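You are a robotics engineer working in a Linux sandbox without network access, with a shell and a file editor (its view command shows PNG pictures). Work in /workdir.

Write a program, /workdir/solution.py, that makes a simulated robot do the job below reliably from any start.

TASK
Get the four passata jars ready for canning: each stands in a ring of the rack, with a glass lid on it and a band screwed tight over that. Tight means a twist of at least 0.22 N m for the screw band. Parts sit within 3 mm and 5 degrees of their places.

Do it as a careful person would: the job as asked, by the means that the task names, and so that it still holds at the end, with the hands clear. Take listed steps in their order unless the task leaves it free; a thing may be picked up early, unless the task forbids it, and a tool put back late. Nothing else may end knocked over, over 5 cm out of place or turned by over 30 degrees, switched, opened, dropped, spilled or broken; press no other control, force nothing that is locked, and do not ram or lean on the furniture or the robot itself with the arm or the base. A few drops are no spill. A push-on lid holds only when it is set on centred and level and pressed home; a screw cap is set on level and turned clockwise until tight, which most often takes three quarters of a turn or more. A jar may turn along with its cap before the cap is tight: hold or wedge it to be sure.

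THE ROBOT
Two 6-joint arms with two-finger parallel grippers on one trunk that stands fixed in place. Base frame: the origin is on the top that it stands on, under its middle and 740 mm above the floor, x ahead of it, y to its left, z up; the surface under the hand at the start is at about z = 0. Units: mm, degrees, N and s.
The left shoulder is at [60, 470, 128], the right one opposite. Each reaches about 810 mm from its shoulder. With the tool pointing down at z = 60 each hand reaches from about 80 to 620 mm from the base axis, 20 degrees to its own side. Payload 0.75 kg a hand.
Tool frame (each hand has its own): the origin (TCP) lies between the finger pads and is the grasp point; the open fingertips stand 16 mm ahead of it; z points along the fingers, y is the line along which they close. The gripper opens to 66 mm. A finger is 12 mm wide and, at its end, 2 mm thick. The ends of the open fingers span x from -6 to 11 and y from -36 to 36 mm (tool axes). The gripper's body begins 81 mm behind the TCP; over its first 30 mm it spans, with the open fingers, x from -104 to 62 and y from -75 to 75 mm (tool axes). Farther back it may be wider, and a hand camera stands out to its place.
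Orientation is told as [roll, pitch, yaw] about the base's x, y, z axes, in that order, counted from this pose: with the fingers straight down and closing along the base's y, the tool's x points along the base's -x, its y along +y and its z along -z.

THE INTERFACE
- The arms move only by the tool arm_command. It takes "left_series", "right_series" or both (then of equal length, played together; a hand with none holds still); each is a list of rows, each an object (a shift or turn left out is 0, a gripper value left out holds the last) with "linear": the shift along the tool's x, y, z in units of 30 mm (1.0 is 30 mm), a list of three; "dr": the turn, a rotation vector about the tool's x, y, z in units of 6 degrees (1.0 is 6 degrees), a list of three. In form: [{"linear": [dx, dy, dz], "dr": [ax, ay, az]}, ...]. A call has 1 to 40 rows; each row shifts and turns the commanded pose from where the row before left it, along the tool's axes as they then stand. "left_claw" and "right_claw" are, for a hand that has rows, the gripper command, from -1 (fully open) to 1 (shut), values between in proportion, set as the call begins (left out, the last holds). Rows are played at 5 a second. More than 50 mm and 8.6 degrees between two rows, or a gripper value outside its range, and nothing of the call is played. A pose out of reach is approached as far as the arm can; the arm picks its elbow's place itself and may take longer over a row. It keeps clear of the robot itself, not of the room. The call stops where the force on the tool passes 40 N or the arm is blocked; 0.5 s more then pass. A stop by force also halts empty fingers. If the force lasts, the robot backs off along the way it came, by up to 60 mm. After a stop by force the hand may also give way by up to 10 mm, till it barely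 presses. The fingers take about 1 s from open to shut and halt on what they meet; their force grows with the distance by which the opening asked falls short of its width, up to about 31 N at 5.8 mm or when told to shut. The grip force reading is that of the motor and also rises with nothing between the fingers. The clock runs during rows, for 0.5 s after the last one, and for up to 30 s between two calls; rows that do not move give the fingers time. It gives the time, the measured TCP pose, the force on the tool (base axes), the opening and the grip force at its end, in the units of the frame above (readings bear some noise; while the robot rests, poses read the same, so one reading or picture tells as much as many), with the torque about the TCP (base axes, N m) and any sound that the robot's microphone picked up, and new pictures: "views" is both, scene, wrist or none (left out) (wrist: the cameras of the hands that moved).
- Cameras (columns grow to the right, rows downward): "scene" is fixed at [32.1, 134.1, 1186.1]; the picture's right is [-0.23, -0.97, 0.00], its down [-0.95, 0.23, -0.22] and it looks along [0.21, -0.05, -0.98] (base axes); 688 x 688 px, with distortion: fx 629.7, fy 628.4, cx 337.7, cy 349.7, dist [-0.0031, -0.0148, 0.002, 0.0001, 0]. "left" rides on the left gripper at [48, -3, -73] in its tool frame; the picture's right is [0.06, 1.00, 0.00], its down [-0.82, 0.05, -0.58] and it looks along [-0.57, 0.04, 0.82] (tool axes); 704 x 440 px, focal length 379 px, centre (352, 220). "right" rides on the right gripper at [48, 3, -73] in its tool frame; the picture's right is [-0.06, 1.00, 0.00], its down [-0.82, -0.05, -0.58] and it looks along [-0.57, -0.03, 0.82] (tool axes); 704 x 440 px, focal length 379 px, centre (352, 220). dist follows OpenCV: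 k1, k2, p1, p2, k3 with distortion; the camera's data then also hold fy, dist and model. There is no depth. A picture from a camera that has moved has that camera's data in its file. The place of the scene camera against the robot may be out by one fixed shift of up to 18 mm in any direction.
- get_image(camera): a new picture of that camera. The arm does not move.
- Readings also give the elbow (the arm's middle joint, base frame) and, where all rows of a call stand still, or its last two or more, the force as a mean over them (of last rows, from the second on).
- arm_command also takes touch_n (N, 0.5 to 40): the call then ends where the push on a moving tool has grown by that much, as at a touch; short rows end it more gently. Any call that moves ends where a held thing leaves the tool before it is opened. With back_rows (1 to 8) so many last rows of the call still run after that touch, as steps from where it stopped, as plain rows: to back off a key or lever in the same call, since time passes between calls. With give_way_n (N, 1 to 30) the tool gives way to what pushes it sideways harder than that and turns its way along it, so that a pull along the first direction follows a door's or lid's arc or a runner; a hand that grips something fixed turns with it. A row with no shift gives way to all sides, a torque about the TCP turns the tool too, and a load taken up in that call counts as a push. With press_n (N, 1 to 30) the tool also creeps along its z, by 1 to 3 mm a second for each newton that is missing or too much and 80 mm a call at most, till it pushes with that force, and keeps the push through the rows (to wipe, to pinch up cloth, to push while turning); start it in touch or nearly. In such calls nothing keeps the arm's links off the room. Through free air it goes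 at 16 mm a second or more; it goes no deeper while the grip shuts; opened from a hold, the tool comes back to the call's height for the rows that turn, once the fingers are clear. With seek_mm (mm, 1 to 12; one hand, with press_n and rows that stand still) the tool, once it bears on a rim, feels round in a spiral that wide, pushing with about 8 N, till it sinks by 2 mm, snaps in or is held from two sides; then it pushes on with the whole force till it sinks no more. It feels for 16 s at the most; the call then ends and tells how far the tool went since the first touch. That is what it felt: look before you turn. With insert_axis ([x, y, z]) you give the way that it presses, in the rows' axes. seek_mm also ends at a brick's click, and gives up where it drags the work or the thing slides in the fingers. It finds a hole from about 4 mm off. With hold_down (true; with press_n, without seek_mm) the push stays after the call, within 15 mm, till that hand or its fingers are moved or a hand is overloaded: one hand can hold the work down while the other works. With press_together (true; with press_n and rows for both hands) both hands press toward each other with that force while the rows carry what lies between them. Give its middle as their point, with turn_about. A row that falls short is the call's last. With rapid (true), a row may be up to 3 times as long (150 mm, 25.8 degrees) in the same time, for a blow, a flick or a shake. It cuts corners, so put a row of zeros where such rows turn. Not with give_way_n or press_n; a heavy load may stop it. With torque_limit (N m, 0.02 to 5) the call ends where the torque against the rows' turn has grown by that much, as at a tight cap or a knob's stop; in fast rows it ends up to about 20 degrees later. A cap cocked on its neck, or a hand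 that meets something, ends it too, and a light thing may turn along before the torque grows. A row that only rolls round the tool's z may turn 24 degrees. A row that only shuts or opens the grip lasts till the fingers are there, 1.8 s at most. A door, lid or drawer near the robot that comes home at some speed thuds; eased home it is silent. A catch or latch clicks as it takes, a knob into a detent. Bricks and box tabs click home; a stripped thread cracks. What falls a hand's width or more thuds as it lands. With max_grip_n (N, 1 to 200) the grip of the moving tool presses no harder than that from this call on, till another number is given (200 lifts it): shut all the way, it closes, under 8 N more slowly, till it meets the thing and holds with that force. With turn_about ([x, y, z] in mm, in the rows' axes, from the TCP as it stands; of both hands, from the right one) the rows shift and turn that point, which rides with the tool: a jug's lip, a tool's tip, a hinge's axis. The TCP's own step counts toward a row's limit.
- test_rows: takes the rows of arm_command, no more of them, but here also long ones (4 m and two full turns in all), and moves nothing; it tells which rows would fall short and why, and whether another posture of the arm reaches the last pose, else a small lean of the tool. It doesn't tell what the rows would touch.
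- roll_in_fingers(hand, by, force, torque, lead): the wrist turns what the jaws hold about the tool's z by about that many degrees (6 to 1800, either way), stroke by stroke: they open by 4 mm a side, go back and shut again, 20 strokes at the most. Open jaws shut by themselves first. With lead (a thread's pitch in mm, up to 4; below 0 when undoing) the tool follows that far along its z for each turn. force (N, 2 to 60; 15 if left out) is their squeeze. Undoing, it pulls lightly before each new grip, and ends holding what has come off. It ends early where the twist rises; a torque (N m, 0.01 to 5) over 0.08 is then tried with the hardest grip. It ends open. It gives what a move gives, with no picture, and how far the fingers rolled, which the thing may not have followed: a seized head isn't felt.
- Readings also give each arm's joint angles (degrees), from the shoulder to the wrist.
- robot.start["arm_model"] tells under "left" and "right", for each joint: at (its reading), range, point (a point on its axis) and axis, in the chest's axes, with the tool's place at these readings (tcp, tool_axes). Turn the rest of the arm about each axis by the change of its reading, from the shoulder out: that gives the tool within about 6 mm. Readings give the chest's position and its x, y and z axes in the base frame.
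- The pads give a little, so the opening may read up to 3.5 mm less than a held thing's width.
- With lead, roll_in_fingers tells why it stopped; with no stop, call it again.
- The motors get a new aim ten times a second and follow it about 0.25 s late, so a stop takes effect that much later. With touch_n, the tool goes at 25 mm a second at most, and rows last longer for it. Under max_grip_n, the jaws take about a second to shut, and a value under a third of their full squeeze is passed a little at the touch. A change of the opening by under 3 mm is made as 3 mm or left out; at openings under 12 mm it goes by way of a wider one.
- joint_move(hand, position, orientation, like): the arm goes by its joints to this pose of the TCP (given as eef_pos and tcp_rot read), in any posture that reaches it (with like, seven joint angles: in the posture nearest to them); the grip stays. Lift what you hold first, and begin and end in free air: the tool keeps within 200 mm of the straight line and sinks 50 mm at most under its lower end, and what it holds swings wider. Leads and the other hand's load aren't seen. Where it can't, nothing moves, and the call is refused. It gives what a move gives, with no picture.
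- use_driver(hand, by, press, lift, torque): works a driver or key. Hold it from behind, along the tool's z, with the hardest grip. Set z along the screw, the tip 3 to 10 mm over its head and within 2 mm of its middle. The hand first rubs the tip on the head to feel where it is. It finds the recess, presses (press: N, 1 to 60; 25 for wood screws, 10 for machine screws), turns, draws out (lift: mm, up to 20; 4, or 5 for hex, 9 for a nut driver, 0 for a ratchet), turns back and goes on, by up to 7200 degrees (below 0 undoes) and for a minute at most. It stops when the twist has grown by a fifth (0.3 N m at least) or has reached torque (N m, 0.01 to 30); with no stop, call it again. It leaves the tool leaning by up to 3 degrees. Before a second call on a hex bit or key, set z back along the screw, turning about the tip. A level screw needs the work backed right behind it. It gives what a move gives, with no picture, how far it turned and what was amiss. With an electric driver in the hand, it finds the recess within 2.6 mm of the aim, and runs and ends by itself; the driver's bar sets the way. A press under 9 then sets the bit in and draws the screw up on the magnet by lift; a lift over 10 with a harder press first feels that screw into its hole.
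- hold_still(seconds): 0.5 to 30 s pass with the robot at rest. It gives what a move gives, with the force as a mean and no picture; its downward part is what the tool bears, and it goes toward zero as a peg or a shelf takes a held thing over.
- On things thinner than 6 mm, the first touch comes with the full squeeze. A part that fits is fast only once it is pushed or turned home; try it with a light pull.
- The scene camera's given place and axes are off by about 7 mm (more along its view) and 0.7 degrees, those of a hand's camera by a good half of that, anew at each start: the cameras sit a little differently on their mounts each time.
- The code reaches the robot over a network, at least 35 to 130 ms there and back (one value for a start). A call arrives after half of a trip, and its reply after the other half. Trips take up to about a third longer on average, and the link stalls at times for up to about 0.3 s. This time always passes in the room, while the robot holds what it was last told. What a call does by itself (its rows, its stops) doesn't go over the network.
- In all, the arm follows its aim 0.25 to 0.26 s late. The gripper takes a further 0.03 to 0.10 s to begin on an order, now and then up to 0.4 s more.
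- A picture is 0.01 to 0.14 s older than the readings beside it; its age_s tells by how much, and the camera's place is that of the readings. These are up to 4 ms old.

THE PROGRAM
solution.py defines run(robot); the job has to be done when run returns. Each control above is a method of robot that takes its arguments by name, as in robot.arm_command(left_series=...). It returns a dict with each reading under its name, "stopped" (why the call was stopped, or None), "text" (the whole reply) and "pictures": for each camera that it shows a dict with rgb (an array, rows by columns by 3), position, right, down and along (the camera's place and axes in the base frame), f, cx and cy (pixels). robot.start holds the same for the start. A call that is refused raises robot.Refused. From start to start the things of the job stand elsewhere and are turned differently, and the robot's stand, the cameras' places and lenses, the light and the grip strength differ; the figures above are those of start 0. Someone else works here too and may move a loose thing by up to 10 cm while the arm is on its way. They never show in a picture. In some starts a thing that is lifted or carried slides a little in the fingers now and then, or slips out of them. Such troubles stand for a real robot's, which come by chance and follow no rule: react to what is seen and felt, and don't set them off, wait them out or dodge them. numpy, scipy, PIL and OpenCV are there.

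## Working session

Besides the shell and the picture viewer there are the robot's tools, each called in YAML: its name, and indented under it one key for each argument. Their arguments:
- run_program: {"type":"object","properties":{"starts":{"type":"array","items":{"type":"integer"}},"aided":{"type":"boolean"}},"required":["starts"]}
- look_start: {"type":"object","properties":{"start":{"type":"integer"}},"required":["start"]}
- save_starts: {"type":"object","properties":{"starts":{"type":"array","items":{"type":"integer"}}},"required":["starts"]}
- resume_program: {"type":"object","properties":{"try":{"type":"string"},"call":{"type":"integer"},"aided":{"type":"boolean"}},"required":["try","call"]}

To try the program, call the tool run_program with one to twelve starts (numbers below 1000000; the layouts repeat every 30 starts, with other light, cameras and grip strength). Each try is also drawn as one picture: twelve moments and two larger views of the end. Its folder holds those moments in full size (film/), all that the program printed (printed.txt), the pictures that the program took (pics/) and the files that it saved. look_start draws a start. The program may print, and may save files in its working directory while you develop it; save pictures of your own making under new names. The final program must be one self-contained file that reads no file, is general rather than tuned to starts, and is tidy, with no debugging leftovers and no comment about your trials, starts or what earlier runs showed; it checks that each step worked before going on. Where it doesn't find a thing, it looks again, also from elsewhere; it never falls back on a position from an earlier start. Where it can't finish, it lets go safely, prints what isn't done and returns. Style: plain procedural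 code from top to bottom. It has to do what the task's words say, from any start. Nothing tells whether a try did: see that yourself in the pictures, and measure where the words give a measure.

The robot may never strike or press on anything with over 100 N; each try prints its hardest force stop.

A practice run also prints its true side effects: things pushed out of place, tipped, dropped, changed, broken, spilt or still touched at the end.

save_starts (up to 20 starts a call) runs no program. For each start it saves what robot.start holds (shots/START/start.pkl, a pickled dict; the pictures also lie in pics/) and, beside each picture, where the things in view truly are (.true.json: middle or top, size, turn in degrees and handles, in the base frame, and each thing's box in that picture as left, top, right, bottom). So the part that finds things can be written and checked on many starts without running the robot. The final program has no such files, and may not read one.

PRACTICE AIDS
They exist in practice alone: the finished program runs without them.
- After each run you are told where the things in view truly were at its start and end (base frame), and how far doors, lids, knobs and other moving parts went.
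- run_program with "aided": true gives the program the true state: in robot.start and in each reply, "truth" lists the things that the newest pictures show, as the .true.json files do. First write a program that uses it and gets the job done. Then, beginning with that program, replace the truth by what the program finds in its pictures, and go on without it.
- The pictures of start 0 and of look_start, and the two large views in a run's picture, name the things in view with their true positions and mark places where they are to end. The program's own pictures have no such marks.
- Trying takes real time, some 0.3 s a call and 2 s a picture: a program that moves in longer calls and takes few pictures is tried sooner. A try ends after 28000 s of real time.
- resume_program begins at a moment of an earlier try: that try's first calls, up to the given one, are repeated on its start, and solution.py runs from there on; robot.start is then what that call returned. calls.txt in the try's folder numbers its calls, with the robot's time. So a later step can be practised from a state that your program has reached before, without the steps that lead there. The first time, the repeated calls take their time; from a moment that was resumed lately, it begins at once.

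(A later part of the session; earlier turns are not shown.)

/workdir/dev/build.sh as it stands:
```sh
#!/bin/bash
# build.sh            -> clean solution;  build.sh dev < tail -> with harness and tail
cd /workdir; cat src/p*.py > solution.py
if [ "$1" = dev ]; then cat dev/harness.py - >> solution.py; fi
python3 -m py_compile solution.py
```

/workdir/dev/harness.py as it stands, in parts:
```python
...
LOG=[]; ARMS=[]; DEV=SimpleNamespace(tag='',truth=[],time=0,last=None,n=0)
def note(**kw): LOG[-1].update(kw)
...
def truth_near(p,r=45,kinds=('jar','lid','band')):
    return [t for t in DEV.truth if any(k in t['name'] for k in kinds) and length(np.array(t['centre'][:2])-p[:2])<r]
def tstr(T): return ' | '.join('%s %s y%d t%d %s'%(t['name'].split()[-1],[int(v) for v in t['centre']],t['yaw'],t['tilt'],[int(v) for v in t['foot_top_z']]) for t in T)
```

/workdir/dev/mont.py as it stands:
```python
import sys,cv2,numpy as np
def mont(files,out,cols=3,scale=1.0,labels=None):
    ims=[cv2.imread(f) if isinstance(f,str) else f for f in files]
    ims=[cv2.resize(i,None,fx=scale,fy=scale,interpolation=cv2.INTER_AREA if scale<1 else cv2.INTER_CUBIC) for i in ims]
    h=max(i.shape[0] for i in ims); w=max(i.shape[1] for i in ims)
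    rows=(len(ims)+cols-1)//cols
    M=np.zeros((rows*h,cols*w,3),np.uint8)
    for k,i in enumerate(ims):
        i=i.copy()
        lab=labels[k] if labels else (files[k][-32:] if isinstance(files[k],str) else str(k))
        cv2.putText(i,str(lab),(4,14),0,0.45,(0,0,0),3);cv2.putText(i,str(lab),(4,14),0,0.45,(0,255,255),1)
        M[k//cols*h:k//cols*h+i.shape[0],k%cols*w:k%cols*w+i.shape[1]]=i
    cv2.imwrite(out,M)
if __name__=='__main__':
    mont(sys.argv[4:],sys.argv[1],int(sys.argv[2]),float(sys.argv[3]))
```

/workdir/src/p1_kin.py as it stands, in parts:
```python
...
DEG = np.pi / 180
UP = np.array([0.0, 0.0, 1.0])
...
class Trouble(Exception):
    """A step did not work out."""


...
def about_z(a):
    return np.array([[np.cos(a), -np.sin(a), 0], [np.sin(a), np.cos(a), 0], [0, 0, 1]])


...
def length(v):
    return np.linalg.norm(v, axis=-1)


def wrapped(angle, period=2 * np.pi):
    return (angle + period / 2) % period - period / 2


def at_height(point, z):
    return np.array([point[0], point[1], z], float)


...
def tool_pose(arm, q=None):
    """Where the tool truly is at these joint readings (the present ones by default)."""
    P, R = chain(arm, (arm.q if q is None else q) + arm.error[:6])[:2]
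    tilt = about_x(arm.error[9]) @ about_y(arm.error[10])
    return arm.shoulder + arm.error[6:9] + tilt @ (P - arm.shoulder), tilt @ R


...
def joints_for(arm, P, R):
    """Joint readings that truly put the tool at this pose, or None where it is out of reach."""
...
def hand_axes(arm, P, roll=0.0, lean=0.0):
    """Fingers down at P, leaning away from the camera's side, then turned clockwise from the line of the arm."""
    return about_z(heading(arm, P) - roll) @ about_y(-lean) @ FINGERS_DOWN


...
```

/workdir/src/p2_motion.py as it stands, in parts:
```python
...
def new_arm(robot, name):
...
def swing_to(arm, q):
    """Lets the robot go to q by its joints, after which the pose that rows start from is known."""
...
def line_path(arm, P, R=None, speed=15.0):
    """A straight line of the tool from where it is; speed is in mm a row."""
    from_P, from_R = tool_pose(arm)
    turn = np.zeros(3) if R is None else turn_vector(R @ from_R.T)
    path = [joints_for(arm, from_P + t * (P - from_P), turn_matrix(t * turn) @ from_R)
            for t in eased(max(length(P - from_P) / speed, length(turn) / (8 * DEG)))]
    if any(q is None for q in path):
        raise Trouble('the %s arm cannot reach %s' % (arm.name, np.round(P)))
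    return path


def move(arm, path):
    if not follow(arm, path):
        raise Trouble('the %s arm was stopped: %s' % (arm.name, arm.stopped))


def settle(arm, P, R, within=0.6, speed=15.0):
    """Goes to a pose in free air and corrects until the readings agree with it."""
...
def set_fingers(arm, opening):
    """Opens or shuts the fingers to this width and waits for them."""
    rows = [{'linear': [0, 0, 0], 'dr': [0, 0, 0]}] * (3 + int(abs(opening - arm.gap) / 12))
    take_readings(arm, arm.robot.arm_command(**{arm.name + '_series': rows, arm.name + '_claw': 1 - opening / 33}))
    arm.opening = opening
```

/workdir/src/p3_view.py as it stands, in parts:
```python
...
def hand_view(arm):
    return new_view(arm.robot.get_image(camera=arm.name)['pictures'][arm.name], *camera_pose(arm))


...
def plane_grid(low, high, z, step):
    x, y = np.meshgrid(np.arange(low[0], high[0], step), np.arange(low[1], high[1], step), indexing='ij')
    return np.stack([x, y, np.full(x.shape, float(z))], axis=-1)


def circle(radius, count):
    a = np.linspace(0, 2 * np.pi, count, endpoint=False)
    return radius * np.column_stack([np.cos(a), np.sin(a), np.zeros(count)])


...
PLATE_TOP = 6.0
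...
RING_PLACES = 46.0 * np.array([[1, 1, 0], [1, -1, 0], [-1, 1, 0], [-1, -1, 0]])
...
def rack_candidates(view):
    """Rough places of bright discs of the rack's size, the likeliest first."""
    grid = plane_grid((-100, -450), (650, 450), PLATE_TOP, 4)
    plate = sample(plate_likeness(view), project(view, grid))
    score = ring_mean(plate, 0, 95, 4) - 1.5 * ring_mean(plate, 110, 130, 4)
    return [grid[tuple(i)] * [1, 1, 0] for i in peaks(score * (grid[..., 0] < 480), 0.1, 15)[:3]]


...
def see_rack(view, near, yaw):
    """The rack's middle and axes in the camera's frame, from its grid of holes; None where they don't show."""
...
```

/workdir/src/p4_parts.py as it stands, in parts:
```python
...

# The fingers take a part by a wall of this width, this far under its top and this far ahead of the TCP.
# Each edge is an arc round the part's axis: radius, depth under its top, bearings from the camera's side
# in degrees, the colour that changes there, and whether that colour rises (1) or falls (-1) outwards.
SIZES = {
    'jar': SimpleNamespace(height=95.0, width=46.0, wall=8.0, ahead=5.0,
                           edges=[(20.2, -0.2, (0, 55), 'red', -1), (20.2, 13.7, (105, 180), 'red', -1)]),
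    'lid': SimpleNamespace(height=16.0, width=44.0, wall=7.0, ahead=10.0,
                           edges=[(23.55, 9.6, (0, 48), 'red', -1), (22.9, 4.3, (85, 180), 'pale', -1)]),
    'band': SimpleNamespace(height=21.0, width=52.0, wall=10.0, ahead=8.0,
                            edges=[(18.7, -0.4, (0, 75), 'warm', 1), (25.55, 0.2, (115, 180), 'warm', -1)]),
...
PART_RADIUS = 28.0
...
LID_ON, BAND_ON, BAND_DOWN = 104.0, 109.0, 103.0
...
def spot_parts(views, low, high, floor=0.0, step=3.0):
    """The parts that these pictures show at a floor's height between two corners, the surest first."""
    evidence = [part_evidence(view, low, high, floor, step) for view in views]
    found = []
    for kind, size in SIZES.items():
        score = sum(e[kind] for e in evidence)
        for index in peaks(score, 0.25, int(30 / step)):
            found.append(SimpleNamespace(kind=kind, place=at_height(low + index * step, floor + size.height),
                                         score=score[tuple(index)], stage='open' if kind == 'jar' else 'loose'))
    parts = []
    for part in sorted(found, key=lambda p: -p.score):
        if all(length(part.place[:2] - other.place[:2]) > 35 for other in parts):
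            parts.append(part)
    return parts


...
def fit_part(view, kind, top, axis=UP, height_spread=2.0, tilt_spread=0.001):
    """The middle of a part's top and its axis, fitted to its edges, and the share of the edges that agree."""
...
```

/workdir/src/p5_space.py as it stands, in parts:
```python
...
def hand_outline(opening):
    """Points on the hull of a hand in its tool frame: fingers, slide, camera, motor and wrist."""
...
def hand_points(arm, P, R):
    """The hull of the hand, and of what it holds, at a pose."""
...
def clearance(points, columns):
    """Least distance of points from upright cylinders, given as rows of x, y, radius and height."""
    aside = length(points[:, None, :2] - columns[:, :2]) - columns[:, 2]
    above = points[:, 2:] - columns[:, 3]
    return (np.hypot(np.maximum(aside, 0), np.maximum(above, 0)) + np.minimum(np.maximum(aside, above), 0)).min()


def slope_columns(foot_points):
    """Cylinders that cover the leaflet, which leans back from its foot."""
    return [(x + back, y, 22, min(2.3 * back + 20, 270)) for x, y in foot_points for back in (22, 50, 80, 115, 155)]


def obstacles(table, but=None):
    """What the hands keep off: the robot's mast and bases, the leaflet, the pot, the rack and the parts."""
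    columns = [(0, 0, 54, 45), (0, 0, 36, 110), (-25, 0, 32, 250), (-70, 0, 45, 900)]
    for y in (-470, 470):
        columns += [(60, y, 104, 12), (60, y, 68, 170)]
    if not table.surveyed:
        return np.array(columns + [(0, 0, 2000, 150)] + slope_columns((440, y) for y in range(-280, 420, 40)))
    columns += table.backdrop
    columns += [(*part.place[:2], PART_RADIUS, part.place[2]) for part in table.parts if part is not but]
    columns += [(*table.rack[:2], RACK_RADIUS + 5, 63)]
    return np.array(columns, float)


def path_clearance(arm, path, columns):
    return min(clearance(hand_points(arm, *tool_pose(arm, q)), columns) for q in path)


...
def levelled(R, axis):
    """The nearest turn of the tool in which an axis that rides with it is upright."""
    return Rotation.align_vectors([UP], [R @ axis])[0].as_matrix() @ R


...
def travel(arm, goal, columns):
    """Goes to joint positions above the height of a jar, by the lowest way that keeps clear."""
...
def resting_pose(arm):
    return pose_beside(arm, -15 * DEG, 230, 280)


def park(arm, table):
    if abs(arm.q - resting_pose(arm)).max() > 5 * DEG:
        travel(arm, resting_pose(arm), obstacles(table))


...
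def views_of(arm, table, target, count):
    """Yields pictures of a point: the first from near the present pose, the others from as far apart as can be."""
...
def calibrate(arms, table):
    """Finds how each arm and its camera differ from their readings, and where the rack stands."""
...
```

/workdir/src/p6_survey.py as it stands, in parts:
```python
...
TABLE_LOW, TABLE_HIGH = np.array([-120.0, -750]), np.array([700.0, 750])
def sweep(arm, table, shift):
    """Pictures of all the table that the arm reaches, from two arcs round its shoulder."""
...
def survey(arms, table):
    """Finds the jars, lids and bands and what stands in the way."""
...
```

```bash
cd /workdir; python3 - <<'E'
s=open('src/p4_parts.py').read()
s=s.replace("# The fingers take a part by a wall of this width, this far under its top and this far ahead of the TCP.\n","")
s=s.replace(" width=46.0, wall=8.0, ahead=5.0,","").replace(" width=44.0, wall=7.0, ahead=10.0,","").replace(" width=52.0, wall=10.0, ahead=8.0,","")
s=s.replace("score=score[tuple(index)], stage='open' if kind == 'jar' else 'loose'))","score=score[tuple(index)], stage='open' if kind == 'jar' else 'loose',\n                                         lifted=False, ring=None))")
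open('src/p4_parts.py','w').write(s)
s=open('src/p5_space.py').read()
s=s.replace("for part in table.parts if part is not but]","for part in table.parts\n                if part is not but and not part.lifted]")
open('src/p5_space.py','w').write(s)
s=open('src/p1_kin.py').read()
s=s.replace('''    """A step did not work out."""
''','''    """A step did not work out. Its second argument, if any, is a part that has to be looked for."""
''')
open('src/p1_kin.py','w').write(s)
E
cat > src/p7_carry.py <<'E'


# ---------------------------------------------------------------- finding a part again

def floor_of(part):
    """The height at which the topmost piece of a part stands."""
    return part.place[2] - SIZES[part.kind].height


def measure(view, part):
    """Corrects the place of a part from a close picture. Returns its fit, or None where it isn't there."""
    spotted = spot_parts([view], part.place[:2] - 60, part.place[:2] + 60, floor_of(part), 2.0)
    guesses = [s.place for s in spotted if s.kind == part.kind and length(s.place - part.place) < 25]
    for guess in guesses[:1] + [part.place]:
        fit = fit_part(view, part.kind, guess, UP, 6.0, 2 * DEG)
        if fit.share > 0.5 and abs(fit.top[2] - part.place[2]) < 9:
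            part.place = fit.top
            return fit
    return None


def unclaimed(table, part, found):
    """Of the parts found, the surest one of this part's kind that is not another known part, or None."""
    others = np.array(table.backdrop + [(*p.place[:2], 35, 200) for p in table.parts if p is not part])
    return next((f for f in found if f.kind == part.kind and f.score > 0.6 and clearance(f.place[None], others) > 0), None)


def find_again(arms, table, part):
    """Looks for a part that is not where it was: round that place from several sides, then all over the table."""
    for arm in arms:
        park(arm, table)
    nearest = min(arms, key=lambda arm: length(arm.shoulder - part.place))
    views, found = [], None
    for view in views_of(nearest, table, at_height(part.place, part.place[2] / 2 + 30), 5):
        views.append(view)
        found = unclaimed(table, part, spot_parts(views, part.place[:2] - 200, part.place[:2] + 200, floor_of(part)))
        if found is not None and len(views) > 1:
            break
    park(nearest, table)
    if found is None:
        views += [view for arm in arms for view in sweep(arm, table, 5)]
        found = unclaimed(table, part, spot_parts(views, TABLE_LOW, TABLE_HIGH, floor_of(part)))
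    if found is None:
        table.parts = [p for p in table.parts if p is not part]
    else:
        part.place = found.place


# ---------------------------------------------------------------- planning grips

LEANS = np.array([0, 8, -8, 16, -16, 24, -24, 32]) * DEG

# Where the fingers take a part: its width there, how far under its top, and how far ahead of the TCP.
HOLDS = {'neck': SimpleNamespace(width=46.0, under=8.0, ahead=5.0),
         'body': SimpleNamespace(width=55.0, under=46.0, ahead=5.0),
         'lid': SimpleNamespace(width=44.0, under=7.0, ahead=10.0),
         'band': SimpleNamespace(width=52.0, under=10.0, ahead=8.0)}


def hold_for(part):
    """How a part is carried: a jar whose lid or band is still loose goes by its body."""
    return HOLDS[{'open': 'neck', 'lidded': 'body', 'banded': 'body'}.get(part.stage, part.kind)]


def grip_point(hold, top, R):
    """Where the TCP stands when the hand, turned so, has a part with this top between its fingers."""
    return top - hold.under * UP - R @ [1, 0, hold.ahead + 8 * abs(R[2, 0])]


def look_point(top, R):
    """Where the TCP stands for a close look at a part."""
    return top + R @ [6, 0, -50]


def side_points(top, R):
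    """Where the TCP stands for a look, past what it holds, at the place where that is to go."""
    return [top + R @ [8, side, -68] for side in (85, -85)]


def reaches(arm, P, R):
    """Whether a pose is in reach with some way to spare."""
    q = joints_for(arm, P, R)
    return q is not None and 29 * DEG < q[2] < 162 * DEG and q[4] > 15 * DEG and abs(q[5]) < 160 * DEG


def stance(arm, hold, top, lean, columns, rise, placing=False):
    """The best turn of the hand for having a part at a place, and how much room it leaves; None if there is none."""
    options = []
    for roll in np.arange(-150, 151, 15) * DEG:
        R = hand_axes(arm, top, roll, lean)
        P = grip_point(hold, top, R)
        looks = side_points(top, R) if placing else [look_point(top, R)]
        if reaches(arm, P, R) and reaches(arm, P + rise * UP, R) and any(reaches(arm, p, R) for p in looks):
            room = clearance(np.vstack([p + hand_outline(66) @ R.T for p in (P, P + rise * UP)]), columns)
            options.append(SimpleNamespace(axes=R, room=room, merit=min(room, 22) - abs(roll)))
    return max(options, key=lambda option: option.merit, default=None)


def plan_carry(arms, table, part, top, rise, onto=None):
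    """The arm, and the turns of its hand at both ends, that bring a part's top to a place; None if none does."""
    plans = []
    for lean in LEANS:
        for arm in arms:
            if all(plan.merit < 22 - 25 * abs(lean) for plan in plans):
                take = stance(arm, hold_for(part), part.place, lean, obstacles(table, part), 25)
                put = take and stance(arm, hold_for(part), top, lean, obstacles(table, onto or part), rise, True)
                if put and min(take.room, put.room) > 4:
                    plans.append(SimpleNamespace(arm=arm, part=part, top=top, take=take.axes, put=put.axes,
                                                 merit=min(take.merit, put.merit) - 25 * abs(lean)))
    return max(plans, key=lambda plan: plan.merit, default=None)


def free_spots(table, part):
    """Places on the table where a part could stand, and the room round each."""
    spots = plane_grid((40, -440), (470, 440), 0, 15).reshape(-1, 3)
    columns = np.vstack([obstacles(table, part)] + table.taken)
    room = (length(spots[:, None, :2] - columns[:, :2]) - columns[:, 2]).min(axis=1) - PART_RADIUS
    return spots[room > 12], room[room > 12]


# ---------------------------------------------------------------- taking and putting down

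def go_to(arm, table, P, R):
    goal = joints_for(arm, P, R)
    if goal is None:
        raise Trouble('the %s arm cannot reach %s' % (arm.name, np.round(P)))
    travel(arm, goal, obstacles(table))


def look_at(arm, part):
    """Measures a part from where the hand is."""
    fit = measure(hand_view(arm), part)
    if fit is None:
        raise Trouble('a %s is not where it was' % part.kind, part)
    return fit


def approach(arms, arm, table, part, R):
    """Brings a hand over a part, with the other hand out of the way, and measures the part."""
    park(arms[arm is arms[0]], table)
    go_to(arm, table, look_point(part.place, R), R)
    return look_at(arm, part)


def grip(arm, part, hold, R):
    """Closes the fingers on the part under the hand, after a last look, and makes sure that they have it."""
    settle(arm, part.place - 20 * R[:, 2], R, 1.5, 10)
    look_at(arm, part)
    settle(arm, grip_point(hold, part.place, R), R, 1.2, 8)
    set_fingers(arm, 0)
    if abs(arm.gap - hold.width) > 3.5:
        let_go(arm)
        raise Trouble('the fingers missed a %s' % part.kind, part)
    P, R = tool_pose(arm)
    arm.held = SimpleNamespace(part=part, width=arm.gap, top=R.T @ (part.place - P) * [1, 0, 1], axis=R.T @ UP,
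                               height=SIZES[part.kind].height if part.stage == 'loose' else part.place[2])


def lift(arm, by):
    arm.held.part.lifted = True
    arm.load = 0.0 if arm.held.part.stage == 'loose' else 3.0
    move(arm, line_path(arm, tool_pose(arm)[0] + by * UP, speed=10))


def let_go(arm):
    """Takes the push off, opens the fingers and draws the hand back clear of the part."""
    P, R = tool_pose(arm)
    back = 30
    if arm.held is not None:
        arm.held.part.place, arm.held.part.lifted = P + R @ arm.held.top, False
        back = max(back, 26 - arm.held.top[2])
    arm.held, arm.load = None, 0.0
    move(arm, [arm.q])
    set_fingers(arm, 66)
    move(arm, line_path(arm, P - back * R[:, 2], R, 12))


def take(arms, table, plan):
    approach(arms, plan.arm, table, plan.part, plan.take)
    grip(plan.arm, plan.part, hold_for(plan.part), plan.take)
    lift(plan.arm, 25)


def check_hold(arm, view):
    """Measures how the held part lies in the fingers, since it may have slid."""
    held, (P, R) = arm.held, tool_pose(arm)
    if arm.gap < held.width - 8:
        raise Trouble('a %s slipped out of the fingers' % held.part.kind)
    fits = (fit_part(view, held.part.kind, P + R @ held.top - slide * UP, R @ held.axis, 5.0, 4 * DEG)
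            for slide in (0, 5, 10))
    fit = next((fit for fit in fits if fit.share > 0.55), None)
    if fit is not None:
        tilt = R.T @ fit.axis * [1, 0, 1]
        held.top, held.axis = R.T @ (fit.top - P), tilt / length(tilt)


def held_pose(arm, top, R):
    """The pose of the tool, turned about as R, that has the held part upright with its top at a place."""
    R = levelled(R, arm.held.axis)
    return top - R @ arm.held.top, R


def look_past(arm, table, top, R):
    """Yields pictures of the place where the held part is to go, from either side of it."""
    R = levelled(R, arm.held.axis)
    for point in sorted(side_points(top, R), key=lambda p: length(p - tool_pose(arm)[0])):
        if joints_for(arm, point, R) is not None and clearance(hand_points(arm, point, R), obstacles(table)) > 5:
            go_to(arm, table, point, R)
            view = hand_view(arm)
            check_hold(arm, view)
            yield view


def lower(arm, top, R, rise):
    """Lowers the held part from a height until it bears on something. Returns how far over the place it stands."""
    move(arm, line_path(arm, *held_pose(arm, top + (rise + 40) * UP, R)))
    move(arm, line_path(arm, *held_pose(arm, top + rise * UP, R)))
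    check_hold(arm, hand_view(arm))
    P, R = held_pose(arm, top, R)
    settle(arm, P + rise * UP, R, 0.6, 10)
    for height in np.linspace(rise, -6, int(rise / 14) + 2)[1:]:
        move(arm, line_path(arm, P + height * UP, R, 4))
        if tool_pose(arm)[0][2] > P[2] + height + 4:
            break
    return tool_pose(arm)[0][2] - P[2]


def put_on_table(arm, table, spot, R):
    """Stands the held part on the table, where the spot is seen to be bare."""
    top = at_height(spot, arm.held.height)
    for view in look_past(arm, table, top, R):
        if any(p.score > 0.6 and length(p.place[:2] - spot[:2]) < 54 for p in spot_parts([view], spot[:2] - 90, spot[:2] + 90)):
            table.taken.append((*spot[:2], 60, 0))
            raise Trouble('something stands on the spot')
        break
    if lower(arm, top, R, 24) > 8:
        table.taken.append((*spot[:2], 60, 0))
        raise Trouble('something lies on the spot')
    let_go(arm)
E
cat > src/p8_job.py <<'E'


# ---------------------------------------------------------------- the job

STROKE = 280 * DEG
TIGHT_TWIST = 0.42


def turning_axes(arm, top):
    """The hand upright, wound back for a whole clockwise stroke."""
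    return hand_axes(arm, top, -STROKE / 2)


def screwing_arm(arms, table, jar, spot):
    """The arm that can screw a band down on a jar at this spot, or None."""
    arm, top = min(arms, key=lambda arm: length(arm.shoulder - spot)), at_height(spot, BAND_DOWN)
    turns = [hand_axes(arm, top, roll) for roll in np.linspace(-STROKE / 2, STROKE / 2, 15)]
    swept = np.vstack([top + hand_outline(66) @ R.T for R in turns])
    fits = all(reaches(arm, top + z * UP, turns[0]) for z in (0, 65)) and clearance(swept, obstacles(table, jar)) > 14
    return arm if fits else None


def plan_meeting(arms, table, jar, spot):
    """Where a jar from this spot can hang in one hand while the other takes its body from the side, or None."""
    upper = min(arms, key=lambda arm: length(arm.shoulder - spot))
    holder, columns = arms[upper is arms[0]], obstacles(table, jar)
    for height in range(45, 190, 20):
        for draw in (0, 0.1, 0.2):
            top = at_height(spot + draw * (upper.shoulder - spot), BAND_DOWN + height)
            if not reaches(upper, top, turning_axes(upper, top)) \
                    or clearance(at_height(top, height) + circle(PART_RADIUS, 8), columns) < 18:
                continue
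            for swing in np.array([0, 12, -12, 24, -24]) * DEG:
                R = hand_axes(holder, top, swing, 95 * DEG)
                path = [joints_for(holder, top + R @ [0, 0, -back] - 61 * UP, R) for back in (150, 100, 50, 0)]
                if all(q is not None and q[4] < -25 * DEG and q[2] > 35 * DEG for q in path) \
                        and path_clearance(holder, path, columns) > 22:
                    return SimpleNamespace(upper=upper, holder=holder, top=top, axes=R, waiting=path[0])
    return None


def loose_plan(arms, table, jar, spot, kind):
    """The best plan for bringing a loose lid or band onto a jar at this spot, or None."""
    top = at_height(spot, LID_ON if kind == 'lid' else BAND_ON)
    loose = [part for part in table.parts if part.kind == kind and part.stage == 'loose']
    plans = (plan_carry(arms, table, part, top, 70, jar) for part in sorted(loose, key=lambda p: length(p.place - top)))
    return next((plan for plan in plans if plan), None)


def workable(arms, table, jar, spot):
    """Whether all that is left to do to a jar can be done with it standing at this spot."""
    wanted = {'open': ('lid', 'band'), 'lidded': ('band',)}.get(jar.stage, ())
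    return screwing_arm(arms, table, jar, spot) and plan_meeting(arms, table, jar, spot) \
        and all(loose_plan(arms, table, jar, spot, kind) for kind in wanted)


def bring_to_station(arms, table, jar):
    """Carries a jar to a free spot between the arms."""
    spots, room = free_spots(table, jar)
    reach = np.sort([length((spots - arm.shoulder)[:, :2]) for arm in arms], axis=0)
    cost = reach[1] + 2 * np.maximum(reach[0] - 490, 0) - 2 * np.minimum(room, 45)
    for spot in spots[np.argsort(cost)][:150]:
        plan = workable(arms, table, jar, spot) and plan_carry(arms, table, jar, at_height(spot, jar.place[2]), 65)
        if plan:
            take(arms, table, plan)
            return put_on_table(plan.arm, table, spot, plan.put)
    raise Trouble('there is no spot to work on a jar')


def put_on(arms, table, jar, kind):
    """Lays a lid or a band on a jar and checks how it sits."""
    plan = loose_plan(arms, table, jar, jar.place, kind)
    arm, height = plan.arm, plan.top[2]
    take(arms, table, plan)
    for _ in range(3):
        if not any(measure(view, jar) for view in look_past(arm, table, at_height(jar.place, height), plan.put)):
            raise Trouble('a jar is not where it was', jar)
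        top = jar.place + (height - (SIZES['jar'].height if kind == 'lid' else LID_ON)) * UP
        over = lower(arm, top, plan.put, 14 if kind == 'lid' else 22)
        if -3.5 < over < 5:
            break
        lift(arm, 45)
    else:
        raise Trouble('a %s does not go on its jar' % kind)
    let_go(arm)
    table.parts = [part for part in table.parts if part is not plan.part]
    jar.kind, jar.stage, jar.place = kind, 'lidded' if kind == 'lid' else 'banded', top
    fit = approach(arms, arm, table, jar, plan.put)
    if length(fit.top - top) > 4 or length(fit.axis[:2]) > 6 * DEG:
        raise Trouble('a %s sits askew' % kind)


def turned_path(arm, angle, sink=0.0):
    """Turns the tool clockwise about the upright axis of what it holds."""
    P, R = tool_pose(arm)
    top = P + R @ arm.held.top
    turns = [(about_z(-t * angle), t * sink) for t in np.linspace(0, 1, int(abs(angle) / (8 * DEG)) + 2)[1:]]
    path = [joints_for(arm, top + turn @ (P - top) - down * UP, turn @ R) for turn, down in turns]
    if any(q is None for q in path):
        raise Trouble('the %s wrist cannot turn further' % arm.name)
    return path


def screw_down(arms, table, jar):
    """Turns the band in whole strokes until it has sunk onto the lid."""
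    arm = screwing_arm(arms, table, jar, jar.place)
    for stroke in range(6):
        R = turning_axes(arm, jar.place)
        approach(arms, arm, table, jar, R)
        if stroke >= 3 and jar.place[2] < BAND_DOWN + 2.5:
            jar.stage = 'screwed'
            return
        grip(arm, jar, HOLDS['band'], R)
        arm.load = -8.0
        move(arm, [arm.q])
        move(arm, turned_path(arm, STROKE, 1.5))
        let_go(arm)
    raise Trouble('a band does not go down its thread')


def twist_tight(arm):
    """Turns on in small steps until the twist is high enough. Returns whether it got there."""
    goal, twist = arm.q.copy(), 0.0
    while goal[5] < 150 * DEG:
        goal[5] += (1.5 if twist > 0.16 else 4) * DEG
        move(arm, [goal])
        twist = arm.torque[2]
        if twist > TIGHT_TWIST:
            return True
    return False


def tighten(arms, table, jar):
    """One hand lifts the jar by its band, the other holds its body, and the band is twisted tight."""
    meeting = plan_meeting(arms, table, jar, jar.place)
    upper, holder, R = meeting.upper, meeting.holder, turning_axes(meeting.upper, jar.place)
    approach(arms, upper, table, jar, R)
    spot = at_height(jar.place, BAND_DOWN)
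    grip(upper, jar, HOLDS['band'], R)
    columns = np.vstack([obstacles(table), (*spot[:2], 120, 600)])
    raise_hand(holder)
    travel(holder, meeting.waiting, columns)
    lift(upper, meeting.top[2] - spot[2])
    settle(upper, *held_pose(upper, meeting.top, R), 1.5)
    check_hold(upper, hand_view(upper))
    P, hanging = tool_pose(upper)
    body = P + hanging @ (upper.held.top - 61 * upper.held.axis)
    settle(holder, body - 50 * meeting.axes[:, 2], meeting.axes, 1.5, 20)
    settle(holder, body - 4 * meeting.axes[:, 2], meeting.axes, 1.5, 10)
    set_fingers(holder, 0)
    tight = abs(holder.gap - HOLDS['body'].width) < 3.5 and twist_tight(upper)
    move(upper, [upper.q])
    set_fingers(holder, 66)
    move(holder, line_path(holder, *tool_pose(holder, meeting.waiting), 20))
    lower(upper, spot, tool_pose(upper)[1], 24)
    let_go(upper)
    travel(holder, raised_hand_pose(holder), columns)
    swing_to(holder, resting_pose(holder))
    if not tight:
        raise Trouble('a band did not get tight')
    jar.stage = 'tight'


def raised_hand_pose(arm):
    return resting_pose(arm) * [1, 1, 1, 1, 0, 1] + [0, 0, 0, 0, -30 * DEG, 0]


def raise_hand(arm):
    swing_to(arm, raised_hand_pose(arm))


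def ring_top(table, ring):
    return at_height(table.rack + about_z(table.yaw) @ RING_PLACES[ring], PLATE_TOP + BAND_DOWN)


def check_rack(arms, arm, table):
    """Looks at the rack again, since it may have been pushed. Returns the picture that showed it."""
    park(arms[arm is arms[0]], table)
    for view in views_of(arm, table, table.rack, 6):
        for near in [table.rack] + rack_candidates(view):
            seen = see_rack(view, near, table.yaw)
            if seen is not None:
                axes, rack = view.axes @ seen.axes, at_height(view.position + view.axes @ seen.middle, 0)
                turn = wrapped(np.arctan2(axes[1, 0], axes[0, 0]) - table.yaw, np.pi / 2)
                if length(rack - table.rack) + 65 * abs(turn) > 2:
                    table.rack, table.yaw = rack, table.yaw + turn
                return view
    return None


def stand_in_ring(arms, table, jar):
    """Carries a closed jar into the free ring that is hardest to reach."""
    def reach(ring):
        return min(length(ring_top(table, ring) - arm.shoulder) for arm in arms)

    free = sorted(set(range(4)) - {part.ring for part in table.parts}, key=reach, reverse=True)
    plans = ((ring, plan_carry(arms, table, jar, ring_top(table, ring), 120)) for ring in free)
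    ring, plan = next(((ring, plan) for ring, plan in plans if plan), (None, None))
    if plan is None:
        raise Trouble('no free ring can be reached')
    arm = plan.arm
    check_rack(arms, arm, table)
    take(arms, table, plan)
    top = ring_top(table, ring)
    go_to(arm, table, *held_pose(arm, top + 120 * UP, plan.put))
    for aside in [np.zeros(3), *circle(3, 5)]:
        if abs(lower(arm, top + aside, plan.put, 42)) < 4:
            break
    else:
        raise Trouble('a jar does not go into its ring')
    let_go(arm)
    approach(arms, arm, table, jar, plan.put)
    if length(jar.place - top) > 4:
        raise Trouble('a jar does not stand in its ring')
    jar.stage, jar.ring = 'racked', ring


def advance(arms, table, jar):
    """Does the next step for a jar."""
    if jar.stage == 'tight':
        stand_in_ring(arms, table, jar)
    elif not workable(arms, table, jar, jar.place):
        bring_to_station(arms, table, jar)
    elif jar.stage in ('open', 'lidded'):
        put_on(arms, table, jar, 'lid' if jar.stage == 'open' else 'band')
    elif jar.stage == 'banded':
        screw_down(arms, table, jar)
    else:
        tighten(arms, table, jar)
E
cat > /tmp/tail.py <<'E'
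def wrapf(name,after=None):
    f=globals()[name]
    def g(*a,**k):
        r=f(*a,**k)
        if after: after(r,*a,**k)
        return r
    globals()[name]=g
def fm(x): return np.round(x,1).tolist()
def _m(r,v,p):
    note(kind=p.kind,place=p.place.copy())
    if r is None or sys._getframe(3).f_code.co_name!='grip': print('   measure',p.kind,p.stage,fm(p.place),r and (fm(r.axis[:2]/DEG),round(r.share,2)))
wrapf('measure',_m)
wrapf('lower',lambda r,a,*_:print('   lower over %.1f'%r,'held',fm(a.held.top),'%.1f'%(a.held.axis[0]/DEG),'off',fm((tool_pose(a)[0]-held_pose(a,_[0],_[1])[0])[:2]),'F',DEV.last[a.name+'_contact_force']))
wrapf('take',lambda r,arms,t,p:print('   take',p.arm.name,p.part.kind,'merit %.0f'%p.merit,'lean %.0f'%(-p.arm.held.axis[0]/DEG),'gap',p.arm.gap))
wrapf('turned_path',lambda r,a,*_:print('   stroke from z %.1f'%tool_pose(a)[0][2]))
_tt=twist_tight
def twist_tight(arm):
    n=len(LOG); r=_tt(arm); print('   twist',r,[(round(d[arm.name+'_joint angles'][6]),d[arm.name+'_ft_torque'][2]) for d in LOG[n:]][-9:],len(LOG)-n); return r
@guarded
def run(robot):
    arms=[new_arm(robot,n) for n in('left','right')]
    table=SimpleNamespace(surveyed=False,parts=[],backdrop=[],taken=[],rack=None,yaw=0.)
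    for a in arms: park(a,table)
    DEV.tag='cal'; calibrate(arms,table)
    DEV.tag='survey'; survey(arms,table)
    print('t',DEV.time,*['%s%.1f'%(p.kind[0],p.score) for p in table.parts],len(table.backdrop))
    jars=sorted([p for p in table.parts if p.kind=='jar'],key=lambda p:p.place[1])
    for jar in jars[:1]:
        while jar.stage!='racked':
            DEV.tag=jar.stage; advance(arms,table,jar)
            print('t',DEV.time,'call',DEV.n,jar.stage,fm(jar.place),tstr(truth_near(jar.place)))
    for a in arms: park(a,table)
E
dev/build.sh dev < /tmp/tail.py
cat > dev/plan.py <<'E'
import sys; sys.path.insert(0,'/workdir/dev')
from lib import *
class Done(Exception): pass
def take(arms,table,plan): global PL; PL=plan; raise Done
def check_rack(*a): pass
def setup(s):
    T=true_things(s); table=SimpleNamespace(surveyed=True,parts=[],backdrop=[],taken=[])
    for t in T:
        k=t['name'].split()[-1]; c=np.array(t['centre'])
        if k in SIZES: table.parts.append(SimpleNamespace(kind=k,place=at_height(c,SIZES[k].height),stage='open' if k=='jar' else 'loose',lifted=False,ring=None))
        if k=='rack': table.rack=at_height(c,0); table.yaw=t['yaw']*DEG
        if k=='leaflet': table.backdrop=slope_columns((c+about_z((t['yaw']+90)*DEG)@[-100,y,0])[:2] for y in range(-210,211,20))
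    if not table.backdrop: table.backdrop=slope_columns((470,y) for y in range(-240,200,20))
    arms=[SimpleNamespace(name=h,sign=g,shoulder=np.array([60.,-470*g,128]),error=np.zeros(17),load=0,opening=66,held=None) for h,g in(('left',-1),('right',1))]
    return arms,table
def desc(p): return '%s%d/%d'%(p.arm.name[0].upper(),round(np.arcsin(-p.take[2,0])/DEG),p.merit)
for s in map(int,sys.argv[1:]):
    arms,table=setup(s); t0=time.time(); out=[]
    for jar in sorted([p for p in table.parts if p.kind=='jar'],key=lambda p:p.place[1]):
      try:
        o=''
        if not workable(arms,table,jar,jar.place):
            try: bring_to_station(arms,table,jar)
            except Done: jar.place=PL.top; o=desc(PL)
        o+=' (%d,%d)'%tuple(jar.place[:2])
        for k in('lid','band'):
            p=loose_plan(arms,table,jar,jar.place,k); o+=' '+desc(p); table.parts=[q for q in table.parts if q is not p.part]
        o+=' h%d '%(plan_meeting(arms,table,jar,jar.place).top[2]-103); jar.kind='band'; jar.stage='tight'; jar.place[2]=103
        try: stand_in_ring(arms,table,jar)
        except Done: jar.place=PL.top; jar.ring=int(np.argmin([length(ring_top(table,r)-PL.top) for r in range(4)])); o+=desc(PL)
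      except Trouble as e: o+=' '+e.args[0]; table.parts=[q for q in table.parts if q is not jar]
      out.append(o)
    print(s,'%.0fs'%(time.time()-t0),' | '.join(out))
E
(python3 dev/plan.py $(seq 0 14) > /tmp/o1 & python3 dev/plan.py $(seq 15 29) > /tmp/o2; wait; cat /tmp/o1 /tmp/o2)
```

```text
Traceback (most recent call last):
  File "/workdir/dev/plan.py", line 29, in <module>
    try: stand_in_ring(arms,table,jar)
         ~~~~~~~~~~~~~^^^^^^^^^^^^^^^^
  File "<string>", line 1228, in stand_in_ring
  File "<string>", line 1204, in check_rack
  File "<string>", line 635, in park
AttributeError: 'types.SimpleNamespace' object has no attribute 'q'
Traceback (most recent call last):
  File "/workdir/dev/plan.py", line 29, in <module>
    try: stand_in_ring(arms,table,jar)
         ~~~~~~~~~~~~~^^^^^^^^^^^^^^^^
  File "<string>", line 1228, in stand_in_ring
  File "<string>", line 1204, in check_rack
  File "<string>", line 635, in park
AttributeError: 'types.SimpleNamespace' object has no attribute 'q'
```

```bash
cd /workdir; sed -i 's/^def setup(s):/import lib; lib.take=take; lib.check_rack=check_rack\ndef setup(s):/' dev/plan.py; (python3 dev/plan.py $(seq 0 14) > /tmp/o1 & python3 dev/plan.py $(seq 15 29) > /tmp/o2; wait; cat /tmp/o1 /tmp/o2)
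```

```text
0 1s  (86,275) L0/21 L0/22 h85 L0/22 | L0/21 (145,-5) R0/21 R0/22 h65 L0/22 | L0/22 (145,-5) R0/22 R0/22 h65 L0/22 | L0/22 (145,-5) R0/22 R0/22 h65 L0/22
1 6s L0/20 (145,-5) L0/21 R0/22 h85 L0/22 | L0/22 (145,-5) R0/21 R0/21 h85 L0/22 | L0/22 (145,-5) R0/22 R0/22 h85 L0/22 |  there is no spot to work on a jar
2 2s L0/22 (145,10) L0/19 R0/21 h65 R8/18 |  (331,114) R32/7 R32/7 h65 R24/11 | L0/22 (145,-5) R0/22 R0/22 h125 R0/22 | L0/22 (145,-5) R0/22 R0/22 h45 R0/22
3 1s  (156,221) L0/22 L0/22 h45 L0/21 | L0/22 (145,-5) L0/22 R0/21 h65 L0/22 | L0/22 (145,-5) R0/21 R0/22 h65 L0/22 | L0/22 (145,-5) R0/22 R0/20 h65 L0/22
4 2s  (140,165) L8/18 L-16/9 h105 L16/15 | L0/22 (145,-5) R0/22 R0/22 h85 R0/21 | L0/22 (145,-5) R0/22 R0/22 h85 L0/22 | L0/22 (145,-5) R0/22 R0/22 h85 L0/21
5 2s  (334,112) R32/7 L32/7 h125 L16/15 |  (171,120) L16/15 R16/15 h85 L8/18 | L0/21 (145,-5) R0/22 R0/22 h85 R0/22 | L0/22 (145,-5) R0/20 R0/22 h45 R0/21
6 1s  (197,187) L0/21 L16/15 h85 L24/11 | L0/22 (145,-5) R0/20 R0/22 h65 L8/18 | L0/22 (145,-5) R0/22 R0/22 h65 R0/22 | L0/22 (145,-5) R0/22 R0/22 h65 L0/21
7 2s  (192,244) L0/21 L24/0 h105 L8/18 | L0/22 (145,-20) R0/21 R0/22 h125 L0/21 | L0/22 (145,-20) R0/21 R0/22 h125 L0/22 | L0/22 (145,-20) R0/22 R0/22 h125 L0/22
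8 2s L0/22 (145,-5) L0/21 R0/22 h85 R16/15 | L0/21 (145,-5) R0/21 R0/22 h85 R0/21 | L0/22 (145,-5) R0/21 R0/20 h85 L0/22 | L0/22 (145,-5) R0/22 R0/22 h85 L0/21
9 3s  (298,114) L24/5 R24/11 h145 L8/18 | L0/19 (310,70) R16/15 R16/15 h145 L0/21 |  (141,136) R24/11 R-24/8 h165 R16/15 | L0/22 (130,85) R8/18 R-8/16 h145 R0/21
10 2s  (98,149) L8/18 R24/11 h85 R16/15 | L0/22 (145,-5) R0/22 R0/22 h85 L8/18 | L0/22 (145,-5) R0/15 R0/21 h85 L0/22
11 2s L0/22 (145,-5) L0/19 R0/22 h105 L0/22 | L0/22 (145,-5) R0/22 R0/22 h85 L0/21 | L0/22 (145,-5) R0/22 R0/22 h85 L0/22
12 2s  (66,241) L24/11 L0/22 h145 L0/22 | L0/22 (130,-50) R0/22 R0/22 h125 L0/21 | L0/22 (130,-50) R0/22 R0/21 h125 L0/22 | L0/22 (130,-50) R0/22 R0/22 h125 L0/21
13 1s L0/22 (145,40) L0/21 L0/21 h65 L0/22 | L0/21 (145,-5) R0/21 R0/22 h65 L0/21 | L0/22 (145,-5) R0/22 R0/22 h65 L0/22 | L0/22 (145,-5) R0/21 R0/22 h65 L0/22
14 2s L0/21 (130,-65) R0/21 R0/22 h125 L0/22 | L0/22 (145,-5) R0/22 R0/22 h85 L0/21 | L0/22 (145,-5) R0/22 R0/21 h85 L0/22 | L0/22 (145,-5) R0/22 R0/22 h85 L0/21
15 3s  (376,220) L24/6 L-16/4 h105 L8/18 |  (249,261) L0/21 L0/19 h145 L0/21 | L16/15 (100,-110) R0/22 R0/22 h165 L8/18 | L16/13 (100,-110) R0/21 R0/22 h165 L8/18
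16 2s  (143,189) L0/21 R32/7 h85 L24/11 | L0/22 (145,-5) R0/21 R0/21 h65 L0/22 | L0/22 (145,-5) R0/22 R-8/15 h65 R0/21 | L0/22 (145,-5) R0/22 R0/22 h65 L0/21
17 27s L0/22 (145,-5) L0/22 R0/22 h125 L8/18 | L0/22 (145,-5) R0/22 R0/20 h85 R0/22 | L0/22 (145,-5) R0/22 R-16/13 h65 L0/21 |  there is no spot to work on a jar
18 2s L0/22 (145,-5) R0/22 L0/21 h125 R16/15 | L0/22 (145,-5) R0/22 R0/20 h65 L8/18 | L0/22 (145,-5) R0/22 R0/22 h65 R0/19 | L0/22 (145,-5) R0/19 R0/22 h65 L0/22
19 1s  (222,132) L0/21 L16/15 h85 L16/15 |  (128,172) L0/21 R32/8 h45 L8/18 | L0/22 (145,-5) R0/21 R0/22 h45 L0/22 | L0/22 (145,-5) R-8/18 R0/22 h45 L0/22
20 17s L0/22 (130,-50) R0/21 L0/22 h145 L0/22 | L0/22 (130,-50) R0/22 R0/22 h145 L0/21 | L0/21 (130,-50) R0/19 L8/18 h145 L0/22 |  there is no spot to work on a jar
21 3s L0/22 (145,-5) R0/21 R0/22 h145 R16/15 | L0/22 (145,-5) R0/20 R0/17 h125 R0/21 | L0/22 (145,-5) R0/22 R0/22 h125 L0/22 | L0/22 (145,-5) R0/22 R0/22 h85 L0/22
22 3s  (293,128) R32/6 R32/7 h85 L16/15 |  (89,145) R24/10 R24/11 h105 L8/18 | L0/22 (145,-5) R0/22 R0/22 h85 R0/22 | L0/22 (145,-5) R0/22 R0/22 h45 R0/22
23 2s L0/21 (145,-5) R0/20 R0/22 h85 L0/22 | L0/22 (145,-5) R0/22 R0/22 h85 L0/21 | L0/22 (145,-5) R16/11 R0/21 h125 L0/22 | L0/22 (145,-5) R0/22 R0/22 h125 L0/22
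24 2s  (156,135) L0/18 L0/22 h85 L16/15 | L0/22 (145,-5) R0/22 R0/21 h65 L0/21 | L0/22 (145,-5) R0/22 R0/22 h65 L0/22 | L0/22 (145,-5) R0/22 R0/22 h65 L0/22
25 2s L0/19 (145,10) L0/20 R0/22 h65 L16/15 | L0/22 (145,-5) L0/22 R0/22 h85 R0/21 | L0/22 (145,-5) R0/22 R-16/13 h85 L0/22 | L0/22 (145,-5) R0/22 R0/22 h85 L0/21
26 4s  (199,159) R32/7 L0/22 h85 L16/15 | L0/22 (145,-5) R0/21 R0/22 h65 L0/21 | L0/22 (145,-5) R0/22 R0/19 h65 L0/22 |  there is no spot to work on a jar
27 2s  (154,107) L0/21 L16/15 h85 L8/18 | L0/21 (145,-5) R0/22 R0/22 h125 L0/21 | L0/22 (145,-5) R0/20 R0/22 h125 L0/22 | L0/22 (145,-5) R0/22 R0/22 h85 L0/21
28 1s  (52,279) L0/22 L0/22 h45 L0/22 | L0/21 (145,-5) R0/22 L0/22 h65 L0/21 | L0/22 (145,-5) R0/20 R0/22 h65 L0/22 | L0/22 (145,-5) R0/22 R0/22 h65 L0/22
29 2s  (108,196) L0/21 L0/21 h105 L0/22 | L0/22 (145,-5) R0/19 R0/22 h85 L0/21 | L0/22 (145,-5) R-8/18 R0/22 h125 L0/22 | L0/22 (145,-5) R0/20 R0/22 h125 L0/21
```

```bash
cd /workdir; python3 - <<'E'
s=open('src/p8_job.py').read()
s=s.replace("wanted = {'open': ('lid', 'band'), 'lidded': ('band',)}","wanted = {'open': ('lid', 'band'), 'placed': ('lid', 'band'), 'lidded': ('band',)}")
s=s.replace("""            return put_on_table(plan.arm, table, spot, plan.put)
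""","""            put_on_table(plan.arm, table, spot, plan.put)
            jar.stage = 'placed' if jar.stage == 'open' else jar.stage
            return
""")
s=s.replace("    elif not workable(arms, table, jar, jar.place):","    elif jar.stage == 'open' or not workable(arms, table, jar, jar.place):")
s=s.replace("""    elif jar.stage in ('open', 'lidded'):
        put_on(arms, table, jar, 'lid' if jar.stage == 'open' else 'band')""","""    elif jar.stage in ('placed', 'lidded'):
        put_on(arms, table, jar, 'lid' if jar.stage == 'placed' else 'band')""")
open('src/p8_job.py','w').write(s)
s=open('src/p7_carry.py').read()
s=s.replace("HOLDS[{'open': 'neck', 'lidded': 'body', 'banded': 'body'}.get(part.stage, part.kind)]","HOLDS['body' if part.stage in ('lidded', 'banded') else part.kind]").replace("HOLDS = {'neck':","HOLDS = {'jar':")
open('src/p7_carry.py','w').write(s)
s=open('dev/plan.py').read()
s=s.replace("if not workable(arms,table,jar,jar.place):","if 1:").replace("    print(s,'%.0fs'","    print(s,[(p.kind,p.place[:2].round()) for p in table.parts if p.stage=='loose'],'%.0fs'")
open('dev/plan.py','w').write(s)
E
dev/build.sh dev < /tmp/tail.py; (python3 dev/plan.py 1 17 9 > /tmp/o1 & python3 dev/plan.py 20 26 15 > /tmp/o2; wait; cat /tmp/o1 /tmp/o2)
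```

```text
1 [('band', array([ 375., -254.]))] 6s L0/20 (145,-5) L0/21 R0/22 h85 L0/22 | L0/22 (145,-5) R0/21 R0/21 h85 L0/22 | L0/22 (145,-5) R0/22 R0/22 h85 L0/22 |  there is no spot to work on a jar
17 [('lid', array([ 459., -185.])), ('band', array([ 456., -459.]))] 27s L0/22 (145,-5) L0/22 R0/22 h125 L8/18 | L0/22 (145,-5) R0/22 R0/20 h85 R0/22 | L0/22 (145,-5) R0/22 R-16/13 h65 L0/21 |  there is no spot to work on a jar
9 [] 3s L0/22 (310,70) R-16/10 R16/14 h125 L8/18 | L0/19 (310,70) R16/15 R16/15 h145 L0/21 | L0/22 (130,85) R8/18 R-8/16 h145 R0/22 | L0/22 (130,85) R8/18 R-8/16 h145 R0/21
20 [('band', array([ 557., -186.]))] 17s L0/22 (130,-50) R0/21 L0/22 h145 L0/22 | L0/22 (130,-50) R0/22 R0/22 h145 L0/21 | L0/21 (130,-50) R0/19 L8/18 h145 L0/22 |  there is no spot to work on a jar
26 [('band', array([ 457., -283.]))] 4s L0/22 (145,10) R0/22 L0/22 h45 L16/15 | L0/22 (145,-5) R0/21 R0/22 h65 L0/21 | L0/22 (145,-5) R0/22 R0/19 h65 L0/22 |  there is no spot to work on a jar
15 [] 3s L16/15 (100,-110) R0/22 R0/22 h145 R0/22 | L16/15 (100,-110) R0/21 R0/22 h145 R0/21 | L16/15 (100,-110) L16/15 R-16/8 h165 L8/18 | L16/13 (100,-110) R-8/14 L-16/12 h165 L8/18
```

run_program:
  starts: [23]
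  aided: true

```text
start 23: the program ran to its end; ended at 651 s after 296 calls; force stops 0; side effects: none; picture: runs/018_start23/film.png
truly, at the start (base frame, mm): canning rack middle [279.0, 149.0, 31.0], turned -99.0 degrees; passata jar middle [320.0, 533.0, 48.0], turned 156.0 degrees; glass lid middle [433.0, -68.0, 8.0], turned 86.0 degrees; passata jar middle [209.0, 327.0, 48.0], turned 159.0 degrees; glass lid middle [464.0, -290.0, 8.0], turned 44.0 degrees; passata jar middle [413.0, 326.0, 48.0], turned 157.0 degrees; glass lid middle [69.0, -120.0, 8.0], turned -40.0 degrees; passata jar middle [358.0, 424.0, 48.0], turned 59.0 degrees; glass lid middle [81.0, -242.0, 8.0], turned 80.0 degrees; screw band middle [408.0, -145.0, 11.0], turned -162.0 degrees; screw band middle [264.0, -252.0, 11.0], turned -20.0 degrees; screw band middle [282.0, -137.0, 11.0], turned 7.0 degrees; screw band middle [292.0, -361.0, 11.0], turned -155.0 degrees; canner load leaflet middle [592.0, 121.0, 133.0], turned -87.0 degrees
truly, at the end (base frame, mm): canning rack middle [279.0, 149.0, 31.0], turned -99.0 degrees; passata jar middle [320.0, 533.0, 48.0], turned 156.0 degrees; glass lid middle [433.0, -68.0, 8.0], turned 86.0 degrees; passata jar middle [209.0, 327.0, 48.0], turned 159.0 degrees; glass lid middle [464.0, -290.0, 8.0], turned 44.0 degrees; passata jar middle [318.0, 96.0, 54.0], turned -171.0 degrees; glass lid middle [318.0, 96.0, 102.0], turned 112.0 degrees; passata jar middle [358.0, 424.0, 48.0], turned 59.0 degrees; glass lid middle [81.0, -242.0, 8.0], turned 80.0 degrees; screw band middle [408.0, -145.0, 11.0], turned -162.0 degrees; screw band middle [264.0, -252.0, 11.0], turned -20.0 degrees; screw band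 middle [318.0, 96.0, 98.0], turned -73.0 degrees; screw band middle [292.0, -361.0, 11.0], turned -155.0 degrees; canner pot middle [595.0, 585.0, 80.0], turned -90.0 degrees
ake left jar merit 22 lean 0 gap 46.9
   lower over 0.0 held [1.7, -0.0, -2.6] 0.1 off [0.7, -1.0] F [0.2, 1.9, 0.4]
t 291.5 call 128 placed [145.7, -6.0, 95.1] jar [143, -9, 48] y83 t0 [0, 95]
   measure lid loose [73.1, -118.2, 15.8] ([0.0, 0.0], np.float64(1.0))
   take right lid merit 21 lean -0 gap 44.5
   measure jar placed [146.3, -7.1, 95.2] ([0.1, -0.1], np.float64(1.0))
   lower over 4.5 held [-0.1, 0.0, 2.5] 0.3 off [0.6, 0.3] F [-0.6, -2.5, 8.8]
   measure lid lidded [147.0, -6.7, 104.0] ([-0.2, -0.2], np.float64(0.92))
t 343.4 call 156 lidded [147.0, -6.7, 104.0] jar [143, -9, 48] y83 t0 [0, 95] | lid [144, -9, 96] y11 t0 [88, 104]
   measure band loose [286.2, -134.3, 21.5] ([0.1, -0.1], np.float64(1.0))
   take right band merit 22 lean -0 gap 53.4
   measure lid lidded [146.2, -6.3, 103.1] ([0.2, -0.2], np.float64(0.92))
   lower over 0.2 held [2.2, 0.1, -2.2] -0.1 off [1.1, 2.8] F [0.7, 2.1, 4.2]
   measure band banded [147.0, -5.4, 110.3] ([0.2, 0.2], np.float64(1.0))
t 381.7 call 179 banded [147.0, -5.4, 110.3] jar [144, -6, 48] y83 t0 [0, 95] | lid [144, -6, 96] y7 t0 [88, 104] | band [144, -6, 99] y22 t0 [88, 109]
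   measure band banded [147.7, -4.0, 110.6] ([0.2, -0.2], np.float64(1.0))
   stroke from z 107.3
   measure band banded [150.2, -7.9, 108.1] ([0.5, -0.0], np.float64(1.0))
   stroke from z 105.2
   measure band banded [152.4, -10.0, 105.5] ([0.2, -0.1], np.float64(0.99))
   stroke from z 102.2
   measure band banded [152.3, -11.3, 104.3] ([0.3, 0.0], np.float64(1.0))
t 498.0 call 222 screwed [152.3, -11.3, 104.3] jar [148, -14, 48] y166 t0 [0, 95] | lid [149, -13, 96] y90 t0 [88, 104] | band [148, -14, 93] y-92 t0 [82, 103]
   measure band screwed [152.5, -11.1, 104.6] ([0.2, 0.1], np.float64(1.0))
   twist True [(-133, 0.08), (-129, 0.13), (-126, 0.14), (-122, 0.45)] 4
   lower over -0.1 held [-0.6, 0.2, -1.5] 0.0 off [2.0, 1.3] F [0.3, -1.4, 2.6]
t 584.1 call 265 tight [154.5, -9.8, 102.9] jar [151, -12, 48] y165 t0 [0, 95] | lid [151, -11, 96] y88 t0 [88, 104] | band [151, -12, 92] y-96 t0 [82, 103]
   measure band tight [153.7, -8.6, 104.1] ([0.2, -0.0], np.float64(1.0))
   take left band merit 22 lean 0 gap 53.4
   lower over 0.2 held [1.6, -0.1, -1.4] -0.0 off [0.1, -0.1] F [-0.4, 1.0, 0.1]
   measure band tight [319.3, 99.2, 110.5] ([0.0, -0.6], np.float64(1.0))
t 646.2 call 296 racked [319.3, 99.2, 110.5] jar [318, 96, 54] y-171 t0 [6, 101] | lid [318, 96, 102] y112 t0 [94, 110] | band [318, 96, 98] y-73 t0 [88, 109]
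```

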